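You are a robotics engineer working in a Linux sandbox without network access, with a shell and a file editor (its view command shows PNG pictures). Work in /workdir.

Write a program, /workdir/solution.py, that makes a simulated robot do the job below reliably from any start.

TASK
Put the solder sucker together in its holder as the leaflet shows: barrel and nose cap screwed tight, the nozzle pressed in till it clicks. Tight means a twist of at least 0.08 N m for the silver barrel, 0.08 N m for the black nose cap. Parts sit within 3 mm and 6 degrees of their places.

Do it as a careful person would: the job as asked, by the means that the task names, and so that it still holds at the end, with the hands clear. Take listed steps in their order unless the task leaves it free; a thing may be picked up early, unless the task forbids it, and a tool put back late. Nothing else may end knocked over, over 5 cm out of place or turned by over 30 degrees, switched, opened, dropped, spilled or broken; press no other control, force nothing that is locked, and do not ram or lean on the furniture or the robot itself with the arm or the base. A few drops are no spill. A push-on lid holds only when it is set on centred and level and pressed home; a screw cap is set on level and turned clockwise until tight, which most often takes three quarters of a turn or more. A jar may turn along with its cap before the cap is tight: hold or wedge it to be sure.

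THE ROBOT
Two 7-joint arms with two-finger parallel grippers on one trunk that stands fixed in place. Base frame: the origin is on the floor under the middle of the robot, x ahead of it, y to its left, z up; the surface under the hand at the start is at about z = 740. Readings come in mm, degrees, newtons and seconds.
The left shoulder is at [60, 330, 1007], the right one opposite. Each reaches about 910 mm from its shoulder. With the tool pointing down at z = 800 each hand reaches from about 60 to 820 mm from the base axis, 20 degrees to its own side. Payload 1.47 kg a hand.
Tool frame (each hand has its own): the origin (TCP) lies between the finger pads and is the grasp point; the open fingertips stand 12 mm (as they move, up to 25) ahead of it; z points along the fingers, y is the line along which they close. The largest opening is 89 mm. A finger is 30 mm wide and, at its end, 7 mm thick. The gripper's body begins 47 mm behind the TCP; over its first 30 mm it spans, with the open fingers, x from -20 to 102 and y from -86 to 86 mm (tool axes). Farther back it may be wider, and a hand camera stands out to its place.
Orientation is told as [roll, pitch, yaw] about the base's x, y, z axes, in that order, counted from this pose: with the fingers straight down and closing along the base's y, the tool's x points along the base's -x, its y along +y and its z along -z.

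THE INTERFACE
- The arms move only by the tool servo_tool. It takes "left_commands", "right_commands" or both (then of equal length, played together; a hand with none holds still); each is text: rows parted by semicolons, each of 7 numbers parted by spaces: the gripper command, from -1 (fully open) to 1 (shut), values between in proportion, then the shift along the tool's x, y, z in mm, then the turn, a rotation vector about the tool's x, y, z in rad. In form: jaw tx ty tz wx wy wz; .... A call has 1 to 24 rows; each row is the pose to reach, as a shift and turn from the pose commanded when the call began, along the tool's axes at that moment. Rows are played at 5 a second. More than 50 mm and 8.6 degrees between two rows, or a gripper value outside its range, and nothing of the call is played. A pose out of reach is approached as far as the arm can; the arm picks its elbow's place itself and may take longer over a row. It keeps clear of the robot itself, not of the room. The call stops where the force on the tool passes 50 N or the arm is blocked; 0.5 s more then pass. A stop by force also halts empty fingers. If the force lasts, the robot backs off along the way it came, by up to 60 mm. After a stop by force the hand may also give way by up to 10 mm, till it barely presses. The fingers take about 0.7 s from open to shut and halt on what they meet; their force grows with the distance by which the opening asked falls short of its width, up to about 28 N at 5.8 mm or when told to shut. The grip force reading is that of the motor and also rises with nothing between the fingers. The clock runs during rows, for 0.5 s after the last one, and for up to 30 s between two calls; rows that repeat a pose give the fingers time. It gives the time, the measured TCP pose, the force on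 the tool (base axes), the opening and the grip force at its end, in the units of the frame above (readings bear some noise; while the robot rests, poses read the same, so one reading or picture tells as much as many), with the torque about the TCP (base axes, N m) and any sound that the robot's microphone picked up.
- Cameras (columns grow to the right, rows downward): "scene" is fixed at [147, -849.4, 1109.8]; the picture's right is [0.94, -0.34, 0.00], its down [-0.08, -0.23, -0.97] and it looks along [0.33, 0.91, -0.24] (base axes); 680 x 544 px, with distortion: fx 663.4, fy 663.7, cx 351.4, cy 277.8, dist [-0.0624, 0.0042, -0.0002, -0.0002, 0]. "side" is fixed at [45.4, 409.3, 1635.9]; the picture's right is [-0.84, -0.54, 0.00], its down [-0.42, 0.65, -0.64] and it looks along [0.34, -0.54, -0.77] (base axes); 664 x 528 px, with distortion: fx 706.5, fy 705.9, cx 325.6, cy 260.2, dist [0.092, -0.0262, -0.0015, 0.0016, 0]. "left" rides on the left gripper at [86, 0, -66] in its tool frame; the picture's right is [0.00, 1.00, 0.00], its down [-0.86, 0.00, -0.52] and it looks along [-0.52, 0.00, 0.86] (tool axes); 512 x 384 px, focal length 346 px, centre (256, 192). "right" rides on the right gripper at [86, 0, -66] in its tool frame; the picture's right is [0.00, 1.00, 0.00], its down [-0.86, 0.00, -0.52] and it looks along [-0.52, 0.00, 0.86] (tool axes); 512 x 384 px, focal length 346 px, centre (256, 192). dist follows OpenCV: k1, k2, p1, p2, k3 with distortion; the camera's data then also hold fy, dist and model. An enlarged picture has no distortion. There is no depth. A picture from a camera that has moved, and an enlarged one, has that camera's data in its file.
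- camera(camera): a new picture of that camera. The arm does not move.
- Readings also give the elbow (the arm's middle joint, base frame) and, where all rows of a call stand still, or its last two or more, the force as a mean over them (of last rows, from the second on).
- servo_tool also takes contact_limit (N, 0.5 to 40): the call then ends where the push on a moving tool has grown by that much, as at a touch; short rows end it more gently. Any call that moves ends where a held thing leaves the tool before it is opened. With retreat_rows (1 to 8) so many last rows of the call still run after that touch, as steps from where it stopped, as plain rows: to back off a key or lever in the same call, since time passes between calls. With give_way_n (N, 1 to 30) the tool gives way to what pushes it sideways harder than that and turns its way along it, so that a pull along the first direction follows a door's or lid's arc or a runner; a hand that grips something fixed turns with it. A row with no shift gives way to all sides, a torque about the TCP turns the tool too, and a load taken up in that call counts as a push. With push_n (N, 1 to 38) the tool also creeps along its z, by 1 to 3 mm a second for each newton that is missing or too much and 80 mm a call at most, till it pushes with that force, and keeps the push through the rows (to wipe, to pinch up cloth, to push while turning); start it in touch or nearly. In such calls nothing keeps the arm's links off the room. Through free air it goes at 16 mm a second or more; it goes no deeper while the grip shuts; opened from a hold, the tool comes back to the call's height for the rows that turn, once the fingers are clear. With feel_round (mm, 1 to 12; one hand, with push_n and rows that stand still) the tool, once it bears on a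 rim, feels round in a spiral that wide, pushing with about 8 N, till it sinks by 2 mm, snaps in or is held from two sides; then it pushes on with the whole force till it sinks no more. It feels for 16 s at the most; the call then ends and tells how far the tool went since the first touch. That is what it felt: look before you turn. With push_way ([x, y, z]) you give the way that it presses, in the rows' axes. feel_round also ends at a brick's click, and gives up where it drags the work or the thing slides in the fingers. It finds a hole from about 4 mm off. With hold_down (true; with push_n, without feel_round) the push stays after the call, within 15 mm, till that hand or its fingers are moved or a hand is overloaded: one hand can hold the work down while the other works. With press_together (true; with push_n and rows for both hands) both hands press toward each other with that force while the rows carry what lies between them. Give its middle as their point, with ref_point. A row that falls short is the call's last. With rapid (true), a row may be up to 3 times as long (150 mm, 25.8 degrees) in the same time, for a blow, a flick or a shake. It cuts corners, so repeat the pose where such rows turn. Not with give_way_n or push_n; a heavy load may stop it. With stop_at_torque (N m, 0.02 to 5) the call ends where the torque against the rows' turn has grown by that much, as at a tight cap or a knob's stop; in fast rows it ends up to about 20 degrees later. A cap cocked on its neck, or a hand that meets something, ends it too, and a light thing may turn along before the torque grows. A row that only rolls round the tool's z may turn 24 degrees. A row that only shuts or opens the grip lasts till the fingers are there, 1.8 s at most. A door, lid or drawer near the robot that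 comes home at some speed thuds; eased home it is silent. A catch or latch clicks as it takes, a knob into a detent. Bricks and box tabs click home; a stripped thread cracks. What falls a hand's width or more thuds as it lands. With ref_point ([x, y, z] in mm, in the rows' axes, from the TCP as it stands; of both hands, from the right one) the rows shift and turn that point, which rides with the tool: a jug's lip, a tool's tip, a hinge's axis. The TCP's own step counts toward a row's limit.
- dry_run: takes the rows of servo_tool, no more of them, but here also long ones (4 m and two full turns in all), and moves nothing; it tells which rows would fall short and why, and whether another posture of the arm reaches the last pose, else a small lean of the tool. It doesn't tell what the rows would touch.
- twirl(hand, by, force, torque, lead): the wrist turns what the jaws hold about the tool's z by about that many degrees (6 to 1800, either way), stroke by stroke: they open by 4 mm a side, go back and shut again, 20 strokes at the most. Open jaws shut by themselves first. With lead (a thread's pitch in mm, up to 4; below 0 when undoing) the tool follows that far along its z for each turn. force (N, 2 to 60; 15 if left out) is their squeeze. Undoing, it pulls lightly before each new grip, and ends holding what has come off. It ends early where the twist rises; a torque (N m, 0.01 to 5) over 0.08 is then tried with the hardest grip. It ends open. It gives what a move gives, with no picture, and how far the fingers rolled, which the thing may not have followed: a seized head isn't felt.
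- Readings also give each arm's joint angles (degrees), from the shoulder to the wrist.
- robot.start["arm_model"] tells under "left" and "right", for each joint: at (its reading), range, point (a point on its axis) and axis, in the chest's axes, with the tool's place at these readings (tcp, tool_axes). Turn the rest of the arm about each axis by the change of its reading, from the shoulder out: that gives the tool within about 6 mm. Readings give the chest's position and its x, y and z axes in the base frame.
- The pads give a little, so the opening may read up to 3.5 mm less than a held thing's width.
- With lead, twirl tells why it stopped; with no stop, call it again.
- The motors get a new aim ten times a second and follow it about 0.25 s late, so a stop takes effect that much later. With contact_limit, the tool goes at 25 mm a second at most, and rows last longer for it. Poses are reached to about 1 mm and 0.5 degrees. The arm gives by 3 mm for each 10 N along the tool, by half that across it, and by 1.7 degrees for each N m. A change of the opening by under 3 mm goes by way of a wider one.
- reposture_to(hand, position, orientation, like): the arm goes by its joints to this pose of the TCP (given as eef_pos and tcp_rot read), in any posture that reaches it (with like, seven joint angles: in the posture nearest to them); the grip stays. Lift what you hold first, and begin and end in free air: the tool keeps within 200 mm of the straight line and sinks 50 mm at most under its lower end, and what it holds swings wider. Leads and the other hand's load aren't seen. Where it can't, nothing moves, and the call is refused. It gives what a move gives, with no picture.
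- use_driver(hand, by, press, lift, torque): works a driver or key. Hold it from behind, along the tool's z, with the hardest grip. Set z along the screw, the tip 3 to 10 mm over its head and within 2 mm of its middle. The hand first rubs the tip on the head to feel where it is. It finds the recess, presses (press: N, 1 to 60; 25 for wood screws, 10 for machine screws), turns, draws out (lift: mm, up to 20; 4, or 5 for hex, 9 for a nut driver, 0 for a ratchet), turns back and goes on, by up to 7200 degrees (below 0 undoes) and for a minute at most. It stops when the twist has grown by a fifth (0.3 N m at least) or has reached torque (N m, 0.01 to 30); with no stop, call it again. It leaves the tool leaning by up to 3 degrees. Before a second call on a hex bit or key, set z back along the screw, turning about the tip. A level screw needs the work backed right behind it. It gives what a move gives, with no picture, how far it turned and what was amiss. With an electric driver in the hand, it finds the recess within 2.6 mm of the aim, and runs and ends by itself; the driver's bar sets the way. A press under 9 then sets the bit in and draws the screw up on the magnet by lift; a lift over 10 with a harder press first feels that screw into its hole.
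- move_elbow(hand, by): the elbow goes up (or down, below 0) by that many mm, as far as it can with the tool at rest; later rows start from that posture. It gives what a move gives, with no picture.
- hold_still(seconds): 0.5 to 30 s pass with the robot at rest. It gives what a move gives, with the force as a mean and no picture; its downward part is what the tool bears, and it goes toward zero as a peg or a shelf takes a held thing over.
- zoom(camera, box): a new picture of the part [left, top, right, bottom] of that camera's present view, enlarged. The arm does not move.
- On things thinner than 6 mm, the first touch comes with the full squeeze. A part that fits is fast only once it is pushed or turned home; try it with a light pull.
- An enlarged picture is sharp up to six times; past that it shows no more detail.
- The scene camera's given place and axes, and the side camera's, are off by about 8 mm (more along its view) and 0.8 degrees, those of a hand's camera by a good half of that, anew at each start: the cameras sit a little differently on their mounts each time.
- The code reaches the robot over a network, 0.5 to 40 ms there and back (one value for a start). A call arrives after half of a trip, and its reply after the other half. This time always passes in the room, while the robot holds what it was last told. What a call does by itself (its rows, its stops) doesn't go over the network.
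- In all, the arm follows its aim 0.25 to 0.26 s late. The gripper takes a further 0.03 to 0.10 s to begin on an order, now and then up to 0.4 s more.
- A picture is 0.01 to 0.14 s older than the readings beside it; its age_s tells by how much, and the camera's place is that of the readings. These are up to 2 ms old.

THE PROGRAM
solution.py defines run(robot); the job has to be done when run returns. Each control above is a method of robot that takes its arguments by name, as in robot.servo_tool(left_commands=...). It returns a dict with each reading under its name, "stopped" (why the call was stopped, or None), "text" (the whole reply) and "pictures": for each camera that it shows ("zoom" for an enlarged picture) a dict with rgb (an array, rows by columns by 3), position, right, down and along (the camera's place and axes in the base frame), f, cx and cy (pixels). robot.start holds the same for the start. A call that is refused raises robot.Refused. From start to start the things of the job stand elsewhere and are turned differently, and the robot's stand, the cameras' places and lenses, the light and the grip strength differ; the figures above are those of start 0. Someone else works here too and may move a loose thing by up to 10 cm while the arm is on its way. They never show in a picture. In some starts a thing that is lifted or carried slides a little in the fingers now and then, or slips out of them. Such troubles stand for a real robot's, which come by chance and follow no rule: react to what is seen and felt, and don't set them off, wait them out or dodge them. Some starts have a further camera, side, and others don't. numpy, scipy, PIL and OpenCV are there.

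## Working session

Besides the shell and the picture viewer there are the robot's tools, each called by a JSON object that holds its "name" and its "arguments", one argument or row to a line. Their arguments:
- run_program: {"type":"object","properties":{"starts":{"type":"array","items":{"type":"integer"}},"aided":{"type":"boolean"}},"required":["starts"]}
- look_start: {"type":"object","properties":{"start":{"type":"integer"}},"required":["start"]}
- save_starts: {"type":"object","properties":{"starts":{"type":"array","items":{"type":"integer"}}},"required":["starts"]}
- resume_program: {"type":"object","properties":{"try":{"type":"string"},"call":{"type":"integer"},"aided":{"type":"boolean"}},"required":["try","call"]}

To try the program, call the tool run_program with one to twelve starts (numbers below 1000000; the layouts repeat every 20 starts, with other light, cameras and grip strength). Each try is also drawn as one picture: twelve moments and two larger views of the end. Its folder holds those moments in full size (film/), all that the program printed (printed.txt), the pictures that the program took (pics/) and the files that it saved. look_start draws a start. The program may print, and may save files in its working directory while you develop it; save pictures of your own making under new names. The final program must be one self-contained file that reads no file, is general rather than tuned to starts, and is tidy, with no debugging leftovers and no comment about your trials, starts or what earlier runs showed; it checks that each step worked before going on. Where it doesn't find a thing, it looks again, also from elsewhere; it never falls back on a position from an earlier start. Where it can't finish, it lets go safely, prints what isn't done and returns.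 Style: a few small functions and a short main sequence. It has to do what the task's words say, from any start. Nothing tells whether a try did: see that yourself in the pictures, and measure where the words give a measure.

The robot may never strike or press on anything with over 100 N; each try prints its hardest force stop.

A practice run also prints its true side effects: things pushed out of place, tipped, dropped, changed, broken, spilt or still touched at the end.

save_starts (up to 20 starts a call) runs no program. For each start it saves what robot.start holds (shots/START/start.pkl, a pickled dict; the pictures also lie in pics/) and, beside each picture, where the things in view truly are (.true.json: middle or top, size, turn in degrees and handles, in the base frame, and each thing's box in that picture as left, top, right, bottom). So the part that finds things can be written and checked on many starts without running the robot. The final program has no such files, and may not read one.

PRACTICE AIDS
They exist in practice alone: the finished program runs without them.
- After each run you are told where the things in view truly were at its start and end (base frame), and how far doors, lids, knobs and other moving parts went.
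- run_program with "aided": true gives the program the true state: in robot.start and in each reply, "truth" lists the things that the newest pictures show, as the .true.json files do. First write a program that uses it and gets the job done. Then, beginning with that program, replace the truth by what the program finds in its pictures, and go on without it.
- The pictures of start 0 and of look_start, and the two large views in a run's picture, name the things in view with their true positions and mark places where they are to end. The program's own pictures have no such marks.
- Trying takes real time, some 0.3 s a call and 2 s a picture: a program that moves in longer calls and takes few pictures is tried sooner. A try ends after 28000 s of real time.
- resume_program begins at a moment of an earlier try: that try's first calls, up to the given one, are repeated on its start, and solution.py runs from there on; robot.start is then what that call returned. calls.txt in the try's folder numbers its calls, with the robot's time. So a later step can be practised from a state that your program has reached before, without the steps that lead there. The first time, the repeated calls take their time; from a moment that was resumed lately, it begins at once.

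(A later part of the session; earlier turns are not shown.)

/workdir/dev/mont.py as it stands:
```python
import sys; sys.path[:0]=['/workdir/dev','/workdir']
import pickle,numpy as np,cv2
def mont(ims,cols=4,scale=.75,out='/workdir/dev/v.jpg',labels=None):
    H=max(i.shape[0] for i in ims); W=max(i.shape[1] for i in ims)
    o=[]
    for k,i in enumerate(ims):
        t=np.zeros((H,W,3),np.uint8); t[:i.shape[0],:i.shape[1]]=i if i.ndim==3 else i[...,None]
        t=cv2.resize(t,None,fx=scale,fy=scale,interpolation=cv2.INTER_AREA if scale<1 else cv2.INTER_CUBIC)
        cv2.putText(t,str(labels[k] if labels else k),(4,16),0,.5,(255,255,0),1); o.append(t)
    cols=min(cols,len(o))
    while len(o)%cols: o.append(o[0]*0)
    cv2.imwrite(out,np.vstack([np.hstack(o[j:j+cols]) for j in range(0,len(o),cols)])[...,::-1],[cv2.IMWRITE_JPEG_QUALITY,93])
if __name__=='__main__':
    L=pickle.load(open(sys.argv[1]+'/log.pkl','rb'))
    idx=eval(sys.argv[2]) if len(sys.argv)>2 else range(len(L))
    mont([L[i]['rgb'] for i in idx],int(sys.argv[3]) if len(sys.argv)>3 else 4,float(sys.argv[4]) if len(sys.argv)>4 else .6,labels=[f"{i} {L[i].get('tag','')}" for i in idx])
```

```bash
cd /workdir; sed -n 1,430p dev/sol.py
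```

```text
"""Puts the solder sucker together in its holder.

Things are found by fitting their outlines to the hand cameras' pictures. One hand carries each part;
the other looks on from the side, so that part and opening are measured together before they are joined.
Lengths are in mm; a pose is a 4 x 4 matrix; a part's origin is the middle of its foot, with z up its axis.
"""
from collections import namedtuple

import cv2
import numpy as np
from scipy.optimize import least_squares
from scipy.spatial.transform import Rotation

UP = np.array([0., 0., 1.])
TABLE, BLOCK = 740., 766.
AREA = (200, 740, -300, 300)
TOOL_DOWN = np.diag([-1., 1., -1.])
TIP = 26.
CAM_AT, CAM_DIP = np.array([86., 0., -66.]), 58.88
_C, _S = np.cos(np.radians(CAM_DIP)), np.sin(np.radians(CAM_DIP))
CAM_AXES = np.array([[0, 1, 0], [-_S, 0, -_C], [-_C, 0, _S]])
SCREWED, THREAD, TORQUE = ('barrel', 'cap'), 3., .15
RANDOM = np.random.default_rng(0)

# An upright prism with rounded corners: also a cylinder (hx = hy = 0), a cone (r_top) or a mere rim (z0 = z1).
Solid = namedtuple('Solid', 'z0 z1 r hx hy x y r_top', defaults=(0, 0, 0, 0, None))
# rests: heights at which its foot may stand. cue: the channel in which it stands out, by how much, from and to which
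# height. width, depth: what the fingers take hold of. seat: its foot's height in the finished sucker.
Kind = namedtuple('Kind', 'solids height rests cue width depth seat', defaults=(None,) * 5)
HOLDER = Kind([Solid(0, 40, 1, 18.2, 20.5), Solid(0, 3.5, .5, 11.2, 43), Solid(40, 40, .5, 8.7, 11),
               Solid(5, 5, 4.4, y=34.2), Solid(5, 5, 4.4, y=-34.2)], 40, [TABLE])
PARTS = {
    'handle': Kind([Solid(0, 42.5, 1.5, 6.5, 8.9), Solid(43, 79.6, 10.4), Solid(79.6, 87.7, 7.8), Solid(87.7, 87.7, 3.2),
                    Solid(57.6, 66.6, .5, 1.2, 3.3, -11)], 88, [TABLE + 5], ('yellow', -.4, 45, 85), 21, 27, 0),
    'piston': Kind([Solid(1, 60, 2.5), Solid(60, 75.3, 7.5), Solid(68, 68, 7.6)],
                   76, [TABLE + 5], ('yellow', .25, 60, 76), 15.2, 13, 28),
    'barrel': Kind([Solid(0, 75, 9.65), Solid(75, 75, 8.3)], 75, [TABLE, BLOCK], None, 19, 26, 80),
    'spring': Kind([Solid(.5, 39.3, 6.5)], 40, [TABLE, BLOCK], ('wiry', .4, 0, 40), 13.7, 12, 104),
    'filter': Kind([Solid(.2, 9.8, 7.35)], 10, [BLOCK, TABLE], ('yellow', .25, 0, 10), 14.9, 5.5, 144),
    'cap': Kind([Solid(0, 16, 12.35), Solid(16, 16, 3.2)], 16, [BLOCK, TABLE], ('light', -.4, 0, 16), 24.3, 11, 147),
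    'nozzle': Kind([Solid(0, 6, 2.8), Solid(6, 14.6, 6), Solid(14.6, 17.6, 6, r_top=3.1), Solid(17.6, 27.8, 3.1, r_top=2),
                    Solid(27.8, 27.8, 1)], 28, [BLOCK - 6], ('light', .2, 15, 22), 12, 19, 157),
}
BLOCK_TOP = ([Solid(0, BLOCK - 1, 5000)], np.eye(4))


class Trouble(Exception):
    """A step did not work."""


# ---------------------------------------------------------------- geometry

def spin(vec):
    return Rotation.from_rotvec(vec).as_matrix()


def turn_of(rot):
    return Rotation.from_matrix(rot).as_rotvec()


def frame(pos=(0, 0, 0), rot=np.eye(3)):
    pose = np.eye(4)
    pose[:3, :3], pose[:3, 3] = rot, pos
    return pose


def carry(pose, points):
    return points @ pose[:3, :3].T + pose[:3, 3]


def raised(pose, by):
    return frame(UP * by) @ pose


def attitude(yaw, pitch=0., roll=0.):
    return Rotation.from_euler('xyz', [roll, pitch, yaw], degrees=True).as_matrix() @ TOOL_DOWN


def tipped(way, to):
    """The least rotation that takes one direction to another."""
    axis = np.cross(way, to)
    return spin(axis / (np.linalg.norm(axis) + 1e-12) * np.arctan2(np.linalg.norm(axis), way @ to))


def yaw_of(pose):
    return np.degrees(np.arctan2(pose[1, 0], pose[0, 0]))


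def gripper(gap):
    """The gripper's solids in the tool's frame."""
    pair = [(-15, TIP, 14, 2.5, gap / 2 + 3.5), (-30, 17, 8, 3, gap / 2 + 10), (-50, -20, 18, 14, gap / 3 + 39)]
    return [Solid(z0, z1, 1, hx, hy, 0, y * side) for z0, z1, hx, hy, y in pair for side in (1, -1)] + [
        Solid(-80, -44, 10, 18, 42), Solid(-220, -80, 44), Solid(-120, -78, 1, 15, 15, -44),
        Solid(-100, -62, 1, 20, 24, 92), Solid(-140, -85, 1, 25, 8, 60)]


def gap_to(solids, pose, points):
    """How far the points lie outside the solids."""
    x, y, z = np.moveaxis((points - pose[:3, 3]) @ pose[:3, :3], -1, 0)
    gap = np.full(x.shape, np.inf)
    for s in solids:
        if s.z1 > s.z0:
            r = s.r if s.r_top is None else np.interp(z, (s.z0, s.z1), (s.r, s.r_top))
            aside = np.hypot(np.maximum(abs(x - s.x) - s.hx, 0), np.maximum(abs(y - s.y) - s.hy, 0)) - r
            gap = np.minimum(gap, np.maximum(aside, np.maximum(s.z0 - z, z - s.z1)))
    return gap


def ring(solid, angles, z, r):
    c, s = np.cos(angles), np.sin(angles)
    return np.c_[solid.x + np.sign(c) * solid.hx + r * c, solid.y + np.sign(s) * solid.hy + r * s, np.full(len(c), z)]


def outline(solids, pose, eye, spacing, blockers=()):
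    """Points on those edges of the solids that show from the eye, and the edges' directions, in their own frame."""
    x, y, _ = (eye - pose[:3, 3]) @ pose[:3, :3]
    angles = np.arctan2(y, x) + np.linspace(-np.pi / 2, 1.5 * np.pi, 73)
    points, ways = [], []
    for s in solids:
        low, high = ring(s, angles, s.z0, s.r), ring(s, angles, s.z1, s.r_top or s.r)
        for line in [high] if s.z0 == s.z1 else [high, low, np.array([low[0], high[0]]), np.array([low[36], high[36]])]:
            steps = np.diff(line, axis=0)
            run = np.r_[0, np.cumsum(np.linalg.norm(steps, axis=1))]
            count = int(run[-1] / spacing) + 1
            at = (np.arange(count) + .5) * run[-1] / count
            k = np.searchsorted(run, at) - 1
            ways.append(steps[k] / np.diff(run)[k, None])
            points.append(line[k] + ways[-1] * (at - run[k])[:, None])
    points, ways = np.vstack(points), np.vstack(ways)
    world = carry(pose, points)
    sight = (eye - world) / np.linalg.norm(eye - world, axis=1, keepdims=True)
    rays = world[:, None] + sight[:, None] * np.r_[np.arange(.8, 6), np.arange(7, 30, 2), np.arange(30, 90, 5)][:, None]
    seen = gap_to(solids, pose, rays).min(1) > -.25
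    for other, place in blockers:
        seen &= gap_to(other, place, rays).min(1) > .1
    return points[seen], ways[seen]


# ---------------------------------------------------------------- pictures

class View:
    """A hand camera's picture and where it was taken from."""

    def __init__(self, pic, hand):
        self.rgb, self.f, self.centre = pic['rgb'], pic['f'], np.array([pic['cx'], pic['cy']]) - .5
        self.tool = frame(hand.pos, np.array([pic['right'], pic['down'], pic['along']]).T @ CAM_AXES)
        self.hand, self.fields = hand.name, {}
        self.set_mount(hand.mount)

    def set_mount(self, mount):
        self.pos = carry(self.tool, CAM_AT + mount[:3])
        lens = np.array([[self.f, 0, self.centre[0]], [0, self.f, self.centre[1]], [0, 0, 1]])
        lens = lens @ spin(mount[3:]) @ CAM_AXES @ self.tool[:3, :3].T
        self.matrix = np.c_[lens, -lens @ self.pos]

    def project(self, points):
        p = carry(self.matrix, points)
        return p[..., :2] / np.maximum(p[..., 2:], 1)

    def shows(self, pixels):
        return ((pixels > 2) & (pixels < np.array(self.rgb.shape[1::-1]) - 3)).all(-1)

    def channel(self, name, scale, way=None):
        """The picture's 'colour', how 'yellow' or 'light' it is, or how 'wiry': all round, or along a way (degrees)."""
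        rgb = self.rgb.astype(np.float32)
        if name == 'colour':
            return np.sqrt(rgb + 4)
        if name == 'wiry':
            grey = cv2.GaussianBlur(np.sqrt(rgb.mean(2) + 4), (0, 0), max(.15 * scale, .6))
            v, u = np.mgrid[-20:21, -20:21] if scale < 8 else np.mgrid[-50:51, -50:51]
            span = np.hypot(u, v) < 1.8 * scale
            if way is not None:
                span = (np.hypot(u, v) < 2.1 * scale) & (abs(u * np.sin(np.radians(way)) - v * np.cos(np.radians(way))) < .7)
            closed, opened = (cv2.morphologyEx(grey, op, np.uint8(span)) for op in (cv2.MORPH_CLOSE, cv2.MORPH_OPEN))
            return np.sqrt(np.maximum(closed - opened, 0) + .1)
        blue = np.log(rgb[..., 2] + 10)
        return blue if name == 'light' else np.log(rgb[..., 1] + 10) - blue

    def spots(self, name):
        """How much each spot of a part's size stands out from what is round it."""
        if name not in self.fields:
            scale = .9 * self.f / (self.pos[2] - TABLE)
            image = self.channel(name, scale)
            self.fields[name] = cv2.GaussianBlur(image, (0, 0), 2 * scale) - cv2.GaussianBlur(image, (0, 0), 14 * scale)
        return self.fields[name]

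    def edges(self, name, scale, blur, way):
        """Each pixel's edge direction, as a doubled angle, scaled by how much that edge stands out."""
        blur = 1.3 ** max(round(np.log(blur * scale) / np.log(1.3)), 0)
        if (name, blur, way) not in self.fields:
            soft = cv2.GaussianBlur(self.channel(name, scale, way), (0, 0), blur)
            xx = xy = yy = 0
            for layer in cv2.split(soft):
                gx, gy = cv2.Sobel(layer, -1, 1, 0), cv2.Sobel(layer, -1, 0, 1)
                xx, xy, yy = xx + gx * gx, xy + gx * gy, yy + gy * gy
            power = xx + yy
            usual = .45 * power + 2 * cv2.GaussianBlur(power, (0, 0), 2.5 * blur) + 6 * np.median(power[::4, ::4])
            self.fields[name, blur, way] = np.dstack([yy - xx, -2 * xy]) / (usual[..., None] + 1e-6)
        return self.fields[name, blur, way]

    def match(self, kind, probes, pose, trials, blur):
        """The picture's summed agreement with the probes for each trial near the pose, and the probes' weight."""
        points, ways = probes
        if not len(points):
            return np.zeros(len(trials)), 0
        pixels = self.project(carry(pose, points))
        du, dv = (self.project(carry(pose, points + ways * .1)) - pixels).T
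        scale = self.f / np.linalg.norm(pose[:3, 3] - self.pos)
        weight = np.minimum(np.hypot(du, dv) * 15 / scale, 1) * self.shows(pixels)
        angle = 2 * np.arctan2(dv, du)
        rows = (self.matrix @ trials).transpose(1, 0, 2).astype(np.float32)
        u, v, w = rows @ np.c_[points, np.ones(len(points))].T.astype(np.float32)
        name, way = 'colour', None
        if kind is PARTS['spring']:
            du, dv = np.diff(self.project(carry(pose, np.outer([0, 1], UP))), axis=0)[0]
            name, way = 'wiry', round(np.degrees(np.arctan2(dv, du)) / 5) * 5 if np.hypot(du, dv) > max(.65 * scale, 3) else None
        field = self.edges(name, scale, blur, way)
        found = cv2.remap(field, u / w, v / w, cv2.INTER_LINEAR)
        wanted = (np.c_[np.cos(angle), np.sin(angle)] * weight[:, None]).astype(np.float32)
        return found.reshape(len(trials), -1) @ wanted.ravel(), weight.sum()


def refine(kind, pose, views, spread, blockers=(), pivot=0.):
    """How well (0 to about 0.5) the best pose near the given one fits the views, and that pose.

    spread: how far it may shift along (mm) and turn about (degrees) its own axes, at the pivot's height.
    """
    spread = np.r_[spread[:3], np.radians(spread[3:])]

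    def poses(samples):
        moved = np.tile(np.eye(4), (len(samples), 1, 1))
        moved[:, :3, :3] = spin(samples[:, 3:] * spread[3:])
        moved[:, :3, 3] = samples[:, :3] * spread[:3] + (UP - moved[:, :3, 2]) * pivot
        return pose @ moved

    mean, cover = np.zeros(6), np.eye(6)
    for blur, count, rounds in ((.8, 3000, 2), (.45, 800, 4), (.2, 400, 6)):
        near = poses(mean[None])[0]
        probes = [outline(kind.solids, near, view.pos, 1., blockers) for view in views]
        for _ in range(rounds):
            samples = np.vstack([mean, RANDOM.multivariate_normal(mean, cover, count)])
            trials = poses(samples)
            sums, weights = zip(*(view.match(kind, p, near, trials, blur) for view, p in zip(views, probes)))
            scores = sum(sums) / (sum(weights) + 20)
            best = samples[np.argsort(.002 * (samples ** 2).sum(1) - scores)[:30]]
            mean, cover = best[:10].mean(0), np.cov(best.T) * 1.3 + cover * .02
    return scores[0], poses(mean[None])[0]


def scan(kind, view, rest, xs, ys):
    """A view's vote for the thing being at each place of a grid, and whether it sees that place."""
    places = np.stack(np.meshgrid(xs, ys, [0.], indexing='ij'), -1)
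    name, need, low, high = kind.cue or (None, 1, 0, kind.height)
    axis = view.project(places + carry(rest, np.outer(np.linspace(low, high, 5), UP))).astype(np.float32)
    seen = view.shows(axis).all(-1)
    cue, score = seen * 1., np.zeros(seen.shape)
    if name:
        along = [cv2.remap(view.spots(name), axis[:, :, k], None, cv2.INTER_LINEAR) for k in range(5)]
        cue *= np.clip(np.mean(along, 0) / need, 0, 1)
    for tile in (np.s_[i:i + 40, j:j + 40] for i in range(0, len(xs), 40) for j in range(0, len(ys), 40)):
        likely = cue[tile] > .25
        if likely.any():
            shifts = places[tile][likely][:, 0]
            pose, trials = frame(shifts.mean(0)) @ rest, np.tile(rest, (len(shifts), 1, 1))
            trials[:, :3, 3] += shifts
            probes = outline(kind.solids, pose, view.pos, 3., [BLOCK_TOP] * bool(TABLE < rest[2, 3] < BLOCK))
            sums, weight = view.match(kind, probes, pose, trials, .7)
            score[tile][likely] = sums / (weight + 5)
    return score * cue, seen


def search(kind, views, rests, slack=3., count=4):
    """The likeliest poses, each with its score, of a thing that rests in one of the given ways anywhere."""
    xs, ys = np.arange(*AREA[:2], 1.5), np.arange(*AREA[2:], 1.5)
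    votes, voters = np.zeros((2, len(rests), len(xs), len(ys)), np.float32)
    for view in views:
        for k, rest in enumerate(rests):
            score, seen = scan(kind, view, rest, xs, ys)
            wide = cv2.dilate(score, np.ones((2 * int(slack / 1.5) + 1,) * 2))
            votes[k] += np.sqrt(np.maximum(.9 * wide + .1 * score, 0)) * seen
            voters[k] += seen
        view.fields.clear()
    scores, found = (votes / (voters + .3)) ** 2, []
    for _ in range(count):
        k, i, j = np.unravel_index(scores.argmax(), scores.shape)
        found.append((scores[k, i, j], frame((xs[i], ys[j], 0)) @ rests[k]))
        scores[k, np.hypot(xs[:, None] - xs[i], ys - ys[j]) < 15 + slack] = 0
    return found


def bore_of_nozzle(view, near):
    """The pixel of the dark bore in the nozzle's white tip, or None."""
    grey = cv2.GaussianBlur(view.rgb.min(2).astype(np.float32), (0, 0), 1.2)
    tip = view.project(near + ring(Solid(0, 0, 0), np.arange(12) * np.pi / 6, 0, 1.5)) - view.project(near)
    rim = np.min([np.roll(grey, np.rint(-d[::-1]).astype(int), (0, 1)) for d in tip], 0)
    contrast = (rim - grey)[30:-30, 30:-30]
    if contrast.max() < 40:
        return None
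    v, u = np.array(np.unravel_index(contrast.argmax(), contrast.shape)) + 30
    dark = grey[v - 30:v + 31, u - 30:u + 31] < (grey[v, u] + rim[v, u]) / 2
    labels = cv2.connectedComponents(dark.astype(np.uint8))[1]
    return np.argwhere(labels == labels[30, 30]).mean(0)[::-1] + [u - 30, v - 30]


def face_button(pose, views):
    """The handle's pose, turned about its axis to where its black button shows; None if it doesn't."""
    angles = np.arange(120) * np.pi / 60
    total, voters = 0, .5
    for view in views:
        blue = view.rgb[..., 2].astype(np.float32) - view.rgb[..., 1]
        rings = np.array([carry(pose, ring(Solid(0, 0, 0), angles + np.pi, z, 10.4)) for z in (46, 48, 59, 62, 72, 75)])
        pixels = view.project(rings).astype(np.float32)
        below, level, above = cv2.remap(blue, pixels, None, cv2.INTER_LINEAR).reshape(3, 2, -1).mean(1)
        out, sight = rings[2] - carry(pose, UP * 59), view.pos - rings[2]
        seen = (out * sight).sum(1) > 1.5 * np.linalg.norm(sight, axis=1)
        total, voters = total + seen * np.clip(1 - level / np.maximum((below + above) / 2, 10), 0, 1), voters + seen
    dark = np.mean([np.roll(total / voters, k) for k in range(-7, 8)], 0)
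    return pose @ frame(rot=spin(UP * angles[dark.argmax()])) if dark.max() > .3 else None


# ---------------------------------------------------------------- hands

class Hand:
    def __init__(self, robot, name, state):
        self.robot, self.name, self.state = robot, name, state
        self.side = 1 if name == 'left' else -1
        self.mount, self.jaw, self.role = np.zeros(6), -1., None
        self.held = self.taken_from = None

    def read(self, key):
        return np.array(self.state[f'{self.name}_{key}'], float)

    @property
    def pos(self):
        return self.read('eef_pos')

    @property
    def pose(self):
        return frame(self.pos, attitude(*self.read('tcp_rot')[::-1]))

    @property
    def body(self):
        return gripper(float(self.read('finger_gap'))), self.pose

    @property
    def load(self):
        return self.pose @ self.held

    def holds(self, kind):
        return self.jaw > .9 and -4 < self.read('finger_gap') - kind.width < 2

    def reach(self, point):
        return np.hypot(point[0] - 60, point[1] - 330 * self.side)

    def least_yaw(self, point):
        """How far the wrist can turn inward over a point."""
        return -np.degrees(np.arctan2(330 - point[1] * self.side, point[0] - 60))

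    def play(self, poses, **options):
        """One call through the poses; tells why it was stopped, if it was."""
        steps = np.linalg.inv(self.pose) @ np.array(poses)
        rows = '; '.join(' '.join(f'{v:.5f}' for v in (self.jaw, *s[:3, 3], *turn_of(s[:3, :3]))) for s in steps)
        self.state.update(self.robot.servo_tool(**{self.name + '_commands': rows}, **options))
        return self.state['stopped']

    def split(self, pose):
        """A pose's yaw, counted as this wrist winds, and its lean."""
        _, _, z, w = Rotation.from_matrix(pose[:3, :3] @ TOOL_DOWN).as_quat()
        yaw = self.side * ((self.side * 2 * np.arctan2(z, w) + 1.2) % (2 * np.pi) - 1.2)
        return np.r_[yaw, turn_of(spin(-yaw * UP) @ pose[:3, :3] @ TOOL_DOWN)]

    def slide(self, goal, step=40., hold=2, **options):
        """Goes straight toward the goal; tells why it was stopped, if it was."""
        for _ in range(6):
            start, a, b = self.pos, self.split(self.pose), self.split(goal)
            count = int(max(np.linalg.norm(goal[:3, 3] - start) / step, np.linalg.norm(b - a) / .12)) + 1
            shares = np.minimum(np.arange(1, count + 1 + hold) / count, 1)[:24, None]
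            path = [frame(p, spin(w[0] * UP) @ spin(w[1:]) @ TOOL_DOWN)
                    for p, w in zip(start + (goal[:3, 3] - start) * shares, a + (b - a) * shares)]
            stopped = self.play(path, **options)
            if stopped or count <= 24:
                return stopped

    def move(self, goal, **options):
        """Goes to the goal through free air."""
        for _ in range(3):
            stopped = self.slide(goal, **options)
            left = np.linalg.inv(self.pose) @ goal
            if stopped:
                break
            if np.linalg.norm(left[:3, 3]) < 4 and np.linalg.norm(turn_of(left[:3, :3])) < .05:
                return
        raise Trouble(f'the {self.name} hand did not get to {goal[:3, 3].round()}: {stopped or "out of reach"}')

    def nudge(self, shift):
        """A small step; gives the force on the tool after it."""
        stopped = self.play([frame(shift) @ self.pose] * 3)
        if stopped:
            raise Trouble(stopped)
        return self.read('mean force')

    def settle(self, goal, within=.6):
        """Brings the fingertips to where the goal has them."""
        for _ in range(4):
            miss = carry(goal, UP * TIP) - carry(self.pose, UP * TIP)
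            if np.linalg.norm(miss) > within:
                self.nudge(miss * .8)

    def grip(self, gap):
        self.jaw = float(np.clip(1 - 2 * gap / 89, -1, 1))
        self.play([self.pose] * 4)
        return float(self.read('finger_gap'))

    def release(self, kind):
        """Takes the push off the part, opens and lifts the fingers clear of it."""
        for _ in range(6):
            push = self.nudge(np.zeros(3))[2]
            if push < 2:
                break
            self.nudge(UP * push / 3.3)
        self.grip(kind.width + 12)
        self.held = None
        self.move(raised(self.pose, 45), step=15)

    def park(self, role):
        """Goes up to its own side, into the posture for 'work' or to 'watch'."""
        pos, yaw, pitch, like = {'work': ([430, 360, 1100], 45, 0, [-100, 35, 120, 113, -25, 92, -115]),
                                 'watch': ([430, 450, 1100], 270, -30, [58, 8, -48, 114, 51, 63, 76])}[role]
        goal = frame(np.array(pos) * [1, self.side, 1], attitude(yaw * self.side, pitch))
        if role == self.role and np.linalg.norm(goal - self.pose) < 5:
```

```bash
cd /workdir; sed -n 430,900p dev/sol.py
```

```text
        if role == self.role and np.linalg.norm(goal - self.pose) < 5:
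            return
        if self.pos[2] < 1040:
            self.slide(raised(self.pose, 1060 - self.pos[2]))
        if self.role:
            self.slide(goal if role == self.role else frame(goal[:3, 3], self.pose[:3, :3]))
        if self.jaw > -1:
            self.grip(89)
        turn = [0, pitch, (yaw * self.side + 180) % 360 - 180]
        self.state.update(self.robot.reposture_to(hand=self.name, position=goal[:3, 3].tolist(), orientation=turn, like=like))
        self.role = role

    def zoom(self, box):
        return self.robot.zoom(camera=self.name, box=[int(v) for v in box])['pictures']['zoom']

    def look(self, at, half):
        """An enlarged picture of what lies within half of a point."""
        c = spin(self.mount[3:]) @ CAM_AXES @ (carry(np.linalg.inv(self.pose), at) - CAM_AT - self.mount[:3])
        size = np.clip(half * 346 / c[2], 33, 192) * np.array([4 / 3, 1])
        middle = np.clip(c[:2] / c[2] * 346 + [256, 192], size, [512, 384] - size)
        return View(self.zoom([*(middle - size), *(middle + size)]), self)

    def panorama(self):
        """The part of the view that is free of the fingers, enlarged three times."""
        canvas, f = np.zeros((768, 1536, 3), np.uint8), 3 * 345.8
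        for left, top in ((left, top) for left in (0, 170, 341) for top in (0, 128)):
            pic = self.zoom([left, top, left + 171, top + 128])
            k = f / pic['f']
            warp = np.array([[k, 0, 767.5 - k * (pic['cx'] - .5)], [0, k, 575.5 - k * (pic['cy'] - .5)]])
            cv2.warpAffine(pic['rgb'], warp, (1536, 768), canvas, borderMode=cv2.BORDER_TRANSPARENT)
        return View(dict(pic, rgb=canvas, f=f, cx=768, cy=576), self)


def camera_pose(eye, yaw, dip):
    """The tool's pose that puts its camera there, looking that way."""
    rot = attitude(yaw, dip - CAM_DIP)
    return frame(eye - rot @ CAM_AT, rot)


def calibrate(hand, tip):
    """Finds how the hand's camera really sits, from seven views of the nozzle's tip; gives the tip's place."""
    views, pixels, guess = [], [], np.r_[tip, hand.mount]

    def errors(x):
        for view in views:
            view.set_mount(x[3:])
        misses = [(v.project(x[:3]) - p) * np.linalg.norm(x[:3] - v.pos) / v.f for v, p in zip(views, pixels)]
        return np.r_[np.ravel(misses), (x[:3] - tip) * .003, x[3:6] * .01, x[6:] * 10]

    for yaw, pitch, offset in ((0, 0, (0, 0, 130)), (0, 0, (-10, 55, 90)), (0, 0, (10, -55, 90)), (60, 0, (0, 0, 170)),
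                               (120, 20, (0, 0, 100)), (120, -15, (-20, 0, 100)), (180, 0, (0, 0, 90))):
        rot = attitude(yaw * hand.side, pitch)
        hand.move(frame(guess[:3] - rot @ offset, rot))
        view = hand.look(guess[:3], 22)
        pixel = bore_of_nozzle(view, guess[:3])
        if pixel is None:
            return None
        views.append(view)
        pixels.append(pixel)
        guess = least_squares(errors, guess, x_scale='jac').x
    if abs(errors(guess)[:14]).max() > .5:
        return None
    hand.mount = guess[3:]
    return guess[:3]


# ---------------------------------------------------------------- the job

class Bench:
    """The two hands and what is known of the things."""

    def __init__(self, robot):
        self.state = dict(robot.start)
        self.left, self.right = self.hands = [Hand(robot, name, self.state) for name in ('left', 'right')]
        self.middle = .3 * (self.left.pos[1] + self.right.pos[1])
        self.loose, self.done = {}, []
        self.holder = self.stack = None
        self.worker = self.right

    @property
    def watcher(self):
        return self.left if self.worker is self.right else self.right

    def choose(self, point):
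        """Gets a hand ready to work at a point and at the holder, and the other one to watch."""
        far = [max(hand.reach(point), hand.reach(self.holder[:3, 3])) for hand in self.hands]
        self.worker = self.right if far[1] < max(far[0], 670) else self.left
        self.watcher.park('watch')
        self.worker.park('work')
        return self.worker

    def watch(self, point, dip):
        """Has the other hand's camera look at a point from its side."""
        way = np.array([0, self.watcher.side * np.cos(np.radians(dip)), np.sin(np.radians(dip))])
        self.watcher.move(camera_pose(point + 270 * way, 270 * self.watcher.side, dip))

    def overview(self, shift=0.):
        """Four pictures that cover the bench."""
        views = []
        for hand in self.hands:
            hand.park('work')
        for dip in (88, 62):
            for hand in self.hands:
                hand.move(camera_pose([440 + shift, self.middle + hand.side * 130, 1200], 0, dip))
            views += [hand.panorama() for hand in self.hands]
        for hand in self.hands:
            hand.park('work')
        return views

    def calibrate(self):
        """Calibrates both cameras on the nozzle and gives an overview."""
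        waiting = list(self.hands)
        for shift in (0, -50, 50, 0):
            views = self.overview(shift)
            for _, pose in search(PARTS['nozzle'], views, upright(PARTS['nozzle']), 8, 4):
                tip = carry(pose, UP * PARTS['nozzle'].height)
                while waiting and tip is not None:
                    tip = calibrate(waiting[0], tip)
                    waiting[0].park('work')
                    waiting = waiting[tip is not None:]
                if not waiting:
                    for view in views:
                        view.set_mount(getattr(self, view.hand).mount)
                    return views
        raise Trouble('the nozzle was not found')

    def note(self, views):
        """Notes the likeliest places of the parts that are still loose, taking the plainest finds first."""
        finds = [(score, name, pose) for name, kind in PARTS.items() if name not in self.done
                 for score, pose in search(kind, views, upright(kind))]
        self.loose, taken = {name: [] for name in PARTS if name not in self.done}, [self.holder]
        doubtful = []
        for _, name, pose in sorted(finds, key=lambda find: -find[0]):
            if self.loose[name] or any(np.linalg.norm((pose - other)[:2, 3]) < 18 for other in taken):
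                doubtful.append((name, pose))
            else:
                self.loose[name].append(pose)
                taken.append(pose)
        for name, pose in doubtful:
            self.loose[name].append(pose)

    def built(self):
        """What has been put together so far."""
        solids = [s._replace(z0=s.z0 + PARTS[name].seat, z1=s.z1 + PARTS[name].seat)
                  for name in self.done if name not in ('spring', 'filter') for s in PARTS[name].solids]
        return Kind(solids, max([32.3] + [s.z1 for s in solids]))

    def things(self, but=None):
        """Solids and poses of all that stands on the bench."""
        return [(HOLDER.solids, self.holder), (self.built().solids, self.stack)] + [
            (PARTS[name].solids, poses[0]) for name, poses in self.loose.items() if name != but and poses]

    def clear_height(self):
        return max(self.stack[2, 3] + self.built().height, TABLE + 95) + 25


def upright(kind):
    return [frame(UP * z) for z in kind.rests]


def find_holder(bench, views):
    hand = bench.right
    for _, pose in search(HOLDER, views, [frame(UP * TABLE, spin(UP * np.radians(yaw))) for yaw in (0,)]):
        top, near = carry(pose, UP * 25), []
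        for yaw in (0, -80, -160):
            hand.move(frame(top + UP * 120, attitude(yaw)))
            near.append(hand.look(top, 50))
        score, pose = refine(HOLDER, pose, near, (2, 2, .5, 0, 0, 3))
        if score > .2:
            bench.holder, bench.stack = pose, raised(pose, 7.7)
            return
    raise Trouble('the holder was not found')


def plan_grasp(bench, hand, name, pose):
    """The tool's pose for taking an upright part that leaves the most room to its neighbours."""
    kind = PARTS[name]
    angles = np.arange(16) * np.pi / 8 + .01
    others = np.vstack([carry(place, ring(s, angles, z, s.r)) for solids, place in bench.things(name)
                        for s in solids for z in np.arange(s.z1, s.z0 - 1, -5)])
    lean = tipped(UP, pose[:3, 2])
    choices = []
    yaws = yaw_of(pose) * hand.side + np.array([0, 12, 24, 180]) if name == 'handle' else np.arange(-60, 106, 15)
    for yaw in yaws[yaws > hand.least_yaw(pose[:3, 3])] * hand.side:
        for pitch in (0, -8, 8, -16, 16, -24, 24, -32):
            rot = lean @ attitude(yaw, pitch)
            low = max(kind.height - kind.depth, BLOCK + 2 + 15 * np.sin(np.radians(abs(pitch))) - pose[2, 3])
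            grasp = frame(carry(pose, UP * low) - TIP * rot[:, 2], rot)
            room = gap_to(gripper(kind.width + 12), grasp, others).min()
            choices.append((min(room, 6) + min(room, 15) / 2 - abs(pitch) / 4 - abs(yaw - yaws[0] * hand.side * (name == 'handle')) / 60, grasp))
    return max(choices, key=lambda c: c[0])[1]


def inspect(bench, hand, name, pose):
    """Measures a loose part from close by; gives its pose, or None if it isn't there."""
    kind, views = PARTS[name], []
    middle, grasp = carry(pose, UP * kind.height * .6), plan_grasp(bench, hand, name, pose)
    yaw = np.degrees(hand.split(grasp)[0])
    for turn in (60 * hand.side * (1 if yaw * hand.side < 45 else -1), 0):
        goal = frame([*middle[:2], bench.clear_height() + TIP], attitude(yaw + turn))
        hand.move(goal)
        views.append(hand.look(middle, kind.height * .3 + 22))
    sunk = TABLE + 2 < pose[2, 3] < BLOCK - 2
    lean = 2 if name == 'piston' else .5 * sunk
    blockers = bench.things(name) + [BLOCK_TOP] * bool(sunk)
    score, pose = refine(kind, pose, views, (3, 3, .3, lean, lean, 0), blockers, kind.height)
    if name == 'handle' and score > .22:
        pose = face_button(pose, views)
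        score, pose = (0, None) if pose is None else refine(kind, pose, views, (1, 1, .3, .5, .5, 4), blockers, kind.height)
    return pose if score > .22 else None


def pick(bench, name):
    """Takes a part and lifts it over all the others."""
    kind = PARTS[name]
    for pose in bench.loose[name]:
        hand = bench.choose(pose[:3, 3])
        pose = inspect(bench, hand, name, pose)
        if pose is not None:
            break
    else:
        raise Trouble(f'the {name} was not found')
    grasp = plan_grasp(bench, hand, name, pose)
    hand.grip(kind.width + 12)
    hand.move(raised(grasp, max(hand.pos[2] - grasp[2, 3], 0)))
    hand.move(raised(grasp, kind.depth + 8), contact_limit=5)
    hand.settle(raised(grasp, kind.depth + 8), 1.5)
    hand.move(grasp, contact_limit=5)
    hand.settle(grasp)
    hand.grip(kind.width - 3)
    gap = hand.grip(0)
    if not hand.holds(kind):
        raise Trouble(f'the fingers closed to {gap} mm on the {name}')
    hand.held, hand.taken_from = np.linalg.inv(hand.pose) @ pose, hand.pose
    hand.move(frame(pose[:3, 2] * 28) @ hand.pose, step=8)
    hand.move(raised(hand.pose, bench.clear_height() - hand.load[2, 3]))


def put_back(bench, name):
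    """Lets go of a part where it was taken from."""
    hand, kind = bench.worker, PARTS[name]
    if hand.held is not None and hand.holds(kind):
        hand.slide(raised(hand.pose, max(bench.clear_height() - hand.load[2, 3], 0)))
        hand.slide(raised(hand.taken_from, hand.pos[2] - hand.taken_from[2, 3]))
        hand.slide(raised(hand.taken_from, 28), contact_limit=3)
        hand.settle(raised(hand.taken_from, 28), .4)
        hand.slide(hand.taken_from, contact_limit=3)
    if hand.jaw > .9:
        hand.release(kind)


def aligned(hand, target, keyed):
    """The tool's pose that brings the held part to the target; unless it is keyed, with the least turn."""
    if not keyed:
        target = frame(target[:3, 3], tipped(hand.load[:3, 2], target[:3, 2]) @ hand.load[:3, :3])
    return target @ np.linalg.inv(hand.held)


def measure(bench, name):
    """Measures the held part and what it is to go into, with both cameras."""
    hand, kind, built = bench.worker, PARTS[name], bench.built()
    views = [h.look(carry(hand.load, UP * kind.height / 2), kind.height * .5 + 14) for h in bench.hands]
    score, part = max((refine(kind, hand.load, views, spread, [hand.body], kind.height - kind.depth / 2)
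                       for spread in ((1.5, 1.5, 1.5, 1, 1, 2), (2, 2, 4, 4, 4, 2))), key=lambda fit: fit[0])
    if score < .12 or not hand.holds(kind):
        raise Trouble(f'the {name} is not in the fingers')
    hand.held = np.linalg.inv(hand.pose) @ part
    if bench.done:
        views = [h.look(carry(bench.stack, UP * (built.height - 35)), 50) for h in bench.hands]
        blockers = [hand.body, (kind.solids, part), (HOLDER.solids, bench.holder)]
        _, bench.stack = refine(built, bench.stack, views, (.7, .7, 1, .8, .8, 1), blockers, 40)


def lower(hand, axis, mouth, deepest, snaps):
    """Feels the held part down an axis, through a mouth at that height; tells whether it went in (and snapped)."""
    aims = [np.zeros(2)] * 3 + [r * np.array([np.cos(a), np.sin(a)]) for r in (.6, 1.2) for a in np.arange(5) * 2.5 + r]
    force, firm = np.zeros(3), 22 if snaps else 6
    for step in range(150):
        *aside, height = (np.linalg.inv(axis) @ hand.load)[:3, 3]
        miss, inside = aims[0] - aside, height < mouth - 2.2
        print('dbg', np.round(aside, 1), round(height - mouth, 1), force.round(1))
        if 'heard: snap' in hand.state['text'] if snaps else inside and (height < deepest + .6 or force[2] > firm):
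            return True
        if force[2] > firm:
            aims, down = aims[1:], -force[2] / 3 - 1.5
        elif inside or height > mouth + 3:
            down = min(np.clip(abs(height - mouth) / 2, 2, 4), height - deepest + .3)
        else:
            down = 0 if height > mouth + .5 and np.linalg.norm(miss) > .5 and step % 4 else 1.5
        if not aims or height < deepest:
            break
        force = hand.nudge(axis[:3, :3] @ np.r_[.7 * miss + .1 * force[:2], -down]) @ axis[:3, :3]
    return False


def insert(bench, name):
    """Carries the held part to the holder, sets it in and lets go."""
    hand, kind, keyed, mouth = bench.worker, PARTS[name], name == 'handle', bench.built().height
    pitch = np.degrees(np.arcsin(hand.load[:3, 2] @ hand.pose[:3, 0]))
    hand.move(frame([*bench.stack[:2, 3], hand.pos[2]], attitude(0, pitch)))
    for _ in range(3):
        hand.move(aligned(hand, bench.stack @ frame(UP * (mouth + 16)), keyed))
        bench.watch(carry(bench.stack, UP * (mouth + 10)), 22 if mouth < 120 else 6)
        measure(bench, name)
        hand.move(aligned(hand, bench.stack @ frame(UP * (mouth + 8)), keyed))
        fingertips = carry(np.linalg.inv(hand.held), UP * TIP)[2]
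        deepest = max(kind.seat - (5 if name == 'nozzle' else 1), mouth + 1 - fingertips)
        if lower(hand, bench.stack, mouth, deepest, name == 'nozzle'):
            return hand.release(kind)
        hand.move(raised(hand.pose, 10))
    raise Trouble(f'the {name} does not go in')


def screw(bench, name):
    """Takes a new hold on the sucker's axis and turns the part till it is tight."""
    hand, kind = bench.worker, PARTS[name]
    bench.watcher.park('watch')
    rot = tipped(UP, bench.stack[:3, 2]) @ attitude(0)
    hold = frame(carry(bench.stack, UP * (kind.seat + THREAD + kind.height - kind.depth + TIP)), rot)
    hand.grip(kind.width + 10)
    hand.move(raised(hold, 40))
    hand.move(hold, contact_limit=5)
    hand.settle(hold, .4)
    for _ in range(3):
        hand.state.update(hand.robot.twirl(hand=hand.name, by=1260, force=20, torque=TORQUE, lead=1))
        if 'rose to the torque' in hand.state['text']:
            return hand.release(kind)
    hand.release(kind)
    raise Trouble(f'the {name} does not get tight')


def above_seat(bench, name):
    """Looks how far the part stands above its seat in the sucker; infinite if it isn't there."""
    hand, kind = bench.worker, PARTS[name]
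    place, cameras, blockers = bench.stack @ frame(UP * kind.seat), bench.hands, bench.things(name)
    top = carry(place, UP * kind.height)
    if name in ('spring', 'filter'):
        kind, blockers = Kind([Solid(kind.height, kind.height, kind.width / 2)], kind.height), []
    if name == 'spring':
        cameras = [hand]
        hand.move(camera_pose(top + UP * 170, 90 * hand.side, 90))
    else:
        hand.move(frame(top + UP * 60, attitude(0)))
        bench.watch(top, 26)
    views = [h.look(top - UP * 15, 35) for h in cameras]
    score, pose = refine(kind, place, views, (.7, .7, 2, 1, 1, 2), [hand.body] + blockers, kind.height)
    return (pose - place)[2, 3] if score > .2 else np.inf


def put_in(bench, name):
    """Gets a part into its place; after a mishap it looks over the bench anew and tries again."""
    height = np.inf
    for _ in range(5):
        try:
            if height > 10:
                pick(bench, name)
                insert(bench, name)
            if name in SCREWED:
                screw(bench, name)
            height = above_seat(bench, name)
            if height < 2 or name == 'spring' and height < 10:
                bench.done.append(name)
                del bench.loose[name]
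                return
            raise Trouble(f'the {name} does not sit in its place')
        except Trouble as trouble:
            print(f'Trying again: {trouble}')
            put_back(bench, name)
            bench.note(bench.overview())
    raise Trouble(f'the {name} could not be put in')


def run(robot):
    bench = Bench(robot)
    try:
        views = bench.calibrate()
        find_holder(bench, views)
        bench.note(views)
        for name in PARTS:
            put_in(bench, name)
    except (Trouble, robot.Refused) as trouble:
        print(f'Not put in: {", ".join(name for name in PARTS if name not in bench.done)}; {trouble}')
    for hand in bench.hands:
        hand.park(hand.role)
```

```bash
cd /workdir; cat dev/hooks.py; cat dev/f.py; cat dev/m.py
```

```text
import sys,os,time,pickle,traceback,re
import numpy as np,cv2
import sol
from sol import *
np.set_printoptions(precision=2,suppress=True,linewidth=220)
F=None; N=[0]; CALLS=[0]; FITS=[]
def pr(*a):
    print(*a,file=F,flush=True)
def overlay(v,solids,pose,blockers=()):
    im=v.rgb.copy()
    for u in v.project(carry(pose,outline(solids,pose,v.pos,1.5,blockers)[0])):
        if abs(u).max()<5000: cv2.circle(im,tuple(np.rint(u*16).astype(int).tolist()),12,(255,0,0),-1,cv2.LINE_AA,4)
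    return im
def kname(kind):
    return next((n for n,k in list(PARTS.items())+[('holder',HOLDER)] if k is kind),'stack')
def fp(p): return f'{p[:3,3]} rot{np.degrees(turn_of(p[:3,:3])).round(1)}'
def save(im,tag):
    os.makedirs('d',exist_ok=True); N[0]+=1; cv2.imwrite(f'd/{N[0]:03d}_{tag}.jpg',im[...,::-1]); return N[0]
_ref=sol.refine; LAST={}
def flush():
    if LAST:
        kind,pose,views,spread,blockers,pivot,s,p=LAST['x']; LAST.clear()
        ids=[save(overlay(v,kind.solids,p,blockers),kname(kind)) for v in views if v.rgb.shape[1]<1000]
        d=np.linalg.inv(pose)@p
        pr(f'  fit {kname(kind)} {s:.2f} foot {p[:3,3]} axis {np.degrees(p[:2,2])} yaw {yaw_of(p):.1f} | moved {d[:3,3]} top {carry(d,UP*kind.height)-UP*kind.height} pics {ids}')
        for v in views: v.fields.clear()
        if ids: FITS.append(dict(name=kname(kind),kind=kind,pose=pose,views=views,spread=spread,blockers=blockers,pivot=pivot,score=s,result=p,ids=ids))
def ref(kind,pose,views,spread,blockers=(),pivot=0.):
    s,p=_ref(kind,pose,views,spread,blockers,pivot)
    if LAST and (LAST['x'][2] is not views or LAST['x'][0] is not kind): flush()
    if not LAST or s>LAST['x'][6]: LAST['x']=(kind,pose,views,spread,blockers,pivot,s,p)
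    return s,p
sol.refine=ref
_se=sol.search
def se(kind,views,*a,**k):
    flush(); r=_se(kind,views,*a,**k); pr('  search',kname(kind),[(round(float(s),2),*p[:3,3].round().astype(int).tolist()) for s,p in r]); return r
sol.search=se
_cal=sol.calibrate
def cal(h,tip):
    r=_cal(h,tip); pr('  calib',h.name,tip,r,h.mount[:3]); return r
sol.calibrate=cal
def lp(*a):
    flush()
    if a[0]=='dbg': print(*a[1:],end='; ',file=F); return
    pr('>>',*a)
    if not str(a[0]).startswith(('insert','t:','dbg')) and len(str(a[0]))<200: print(*a)
sol.print=lp
_note=sol.Bench.note; OV=[0]
def note(b,views):
    _note(b,views); OV[0]+=1; pickle.dump((views,b.holder,list(b.done)),open(f'ov{OV[0]}.pkl','wb'))
    pr('  loose',{n:p[0][:3,3].round().astype(int).tolist() for n,p in b.loose.items() if p})
sol.Bench.note=note
class Spy:
    def __init__(s,r): s.r=r; s.start=r.start; s.Refused=r.Refused; s.f=open('c.txt','w')
    def __getattr__(s,n):
        def f(**k):
            flush(); CALLS[0]+=1
            o=getattr(s.r,n)(**k)
            if n in('zoom','camera'): return o
            h=k.get('hand') or ('left' if 'left_commands' in k else 'right')
            rows=k.get(h+'_commands','').split(';')
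            lines=[l for l in o['text'].split('\n') if not re.match(r'(t:|left.|right.|chest|picture)',l)]
            msg=f"#{CALLS[0]} t{o.get('t')} {n} {h} n{len(rows)} { {a:b for a,b in k.items() if 'comm' not in a and a not in('hand','like')} } -> {o.get(h+'_eef_pos')} {o.get(h+'_tcp_rot')} F{o.get(h+'_contact_force')} T{o.get(h+'_wrist_torque')} gap {o.get(h+'_finger_gap')} {o.get(h+'_grasp_force')} {' '.join(lines)[:400]}"
            print(msg,o.get(h+'_joint angles'),file=s.f,flush=True)
            if o['stopped'] or n not in('servo_tool','reposture_to') or re.search('sound|heard|click|thud|reach|crack',o['text']): pr(msg)
            return o
        return f
def run(robot,main=None):
    global F
    F=open('o.txt','w'); t=time.time()
    try: (main or sol.run)(Spy(robot))
    except Exception as e:
        flush(); pr(traceback.format_exc()); print('EXC',repr(e))
    flush(); pr('real',round(time.time()-t),'calls',CALLS[0],'rss',__import__('resource').getrusage(0).ru_maxrss//1000)
    for f in FITS:
        for v in f['views']: v.fields={}
    pickle.dump(FITS,open('fits.pkl','wb'))
import sys,glob,re
# compact fit summary: name score moved-top
for d in sorted(glob.glob(f'/workdir/runs/{sys.argv[1]}*'),key=lambda d:int(d.split('start')[1])):
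    t=open(d+'/o.txt').read(); out=[]; last=None
    for m in re.finditer(r'fit (\w+) (\S+) foot \[(.*?)\] axis \[(.*?)\] yaw (\S+) \| moved \[(.*?)\] top \[(.*?)\]|heard: (\w+)|rolled: (\d+)|>> (.*)',t):
        if m[1]:
            top=[float(v) for v in m[7].split()]
            out.append((f'\n  {m[1]}:' if m[1] not in(last,'stack') else ' s' if m[1]=='stack' else '')+f" {m[2][1:]}({(top[0]**2+top[1]**2)**.5:.0f},{top[2]:.0f})")
            if m[1]!='stack': last=m[1]
        else: out.append(' '+(m[8] or m[9] or '>>'+m[10][:150]))
    print(d.split('/')[-1],''.join(out).replace('\n ',' |' if len(sys.argv)<3 else '\n '))
import sys,glob,cv2
from mont import mont
d=glob.glob(f'/workdir/runs/{sys.argv[1]}*')[0]; fs=[]
for i in eval(sys.argv[2]):
    fs+=glob.glob(f'{d}/d/{i:03d}_*') if i>0 else glob.glob(f'{d}/pics/{-i:03d}_*.png')+glob.glob(f'{d}/pics/{-i:03d}_*.jpg')
mont([cv2.imread(f)[...,::-1] for f in fs],int(sys.argv[3]) if len(sys.argv)>3 else 4,float(sys.argv[4]) if len(sys.argv)>4 else .6,labels=[f.split('/')[-1][:-4] for f in fs])
```

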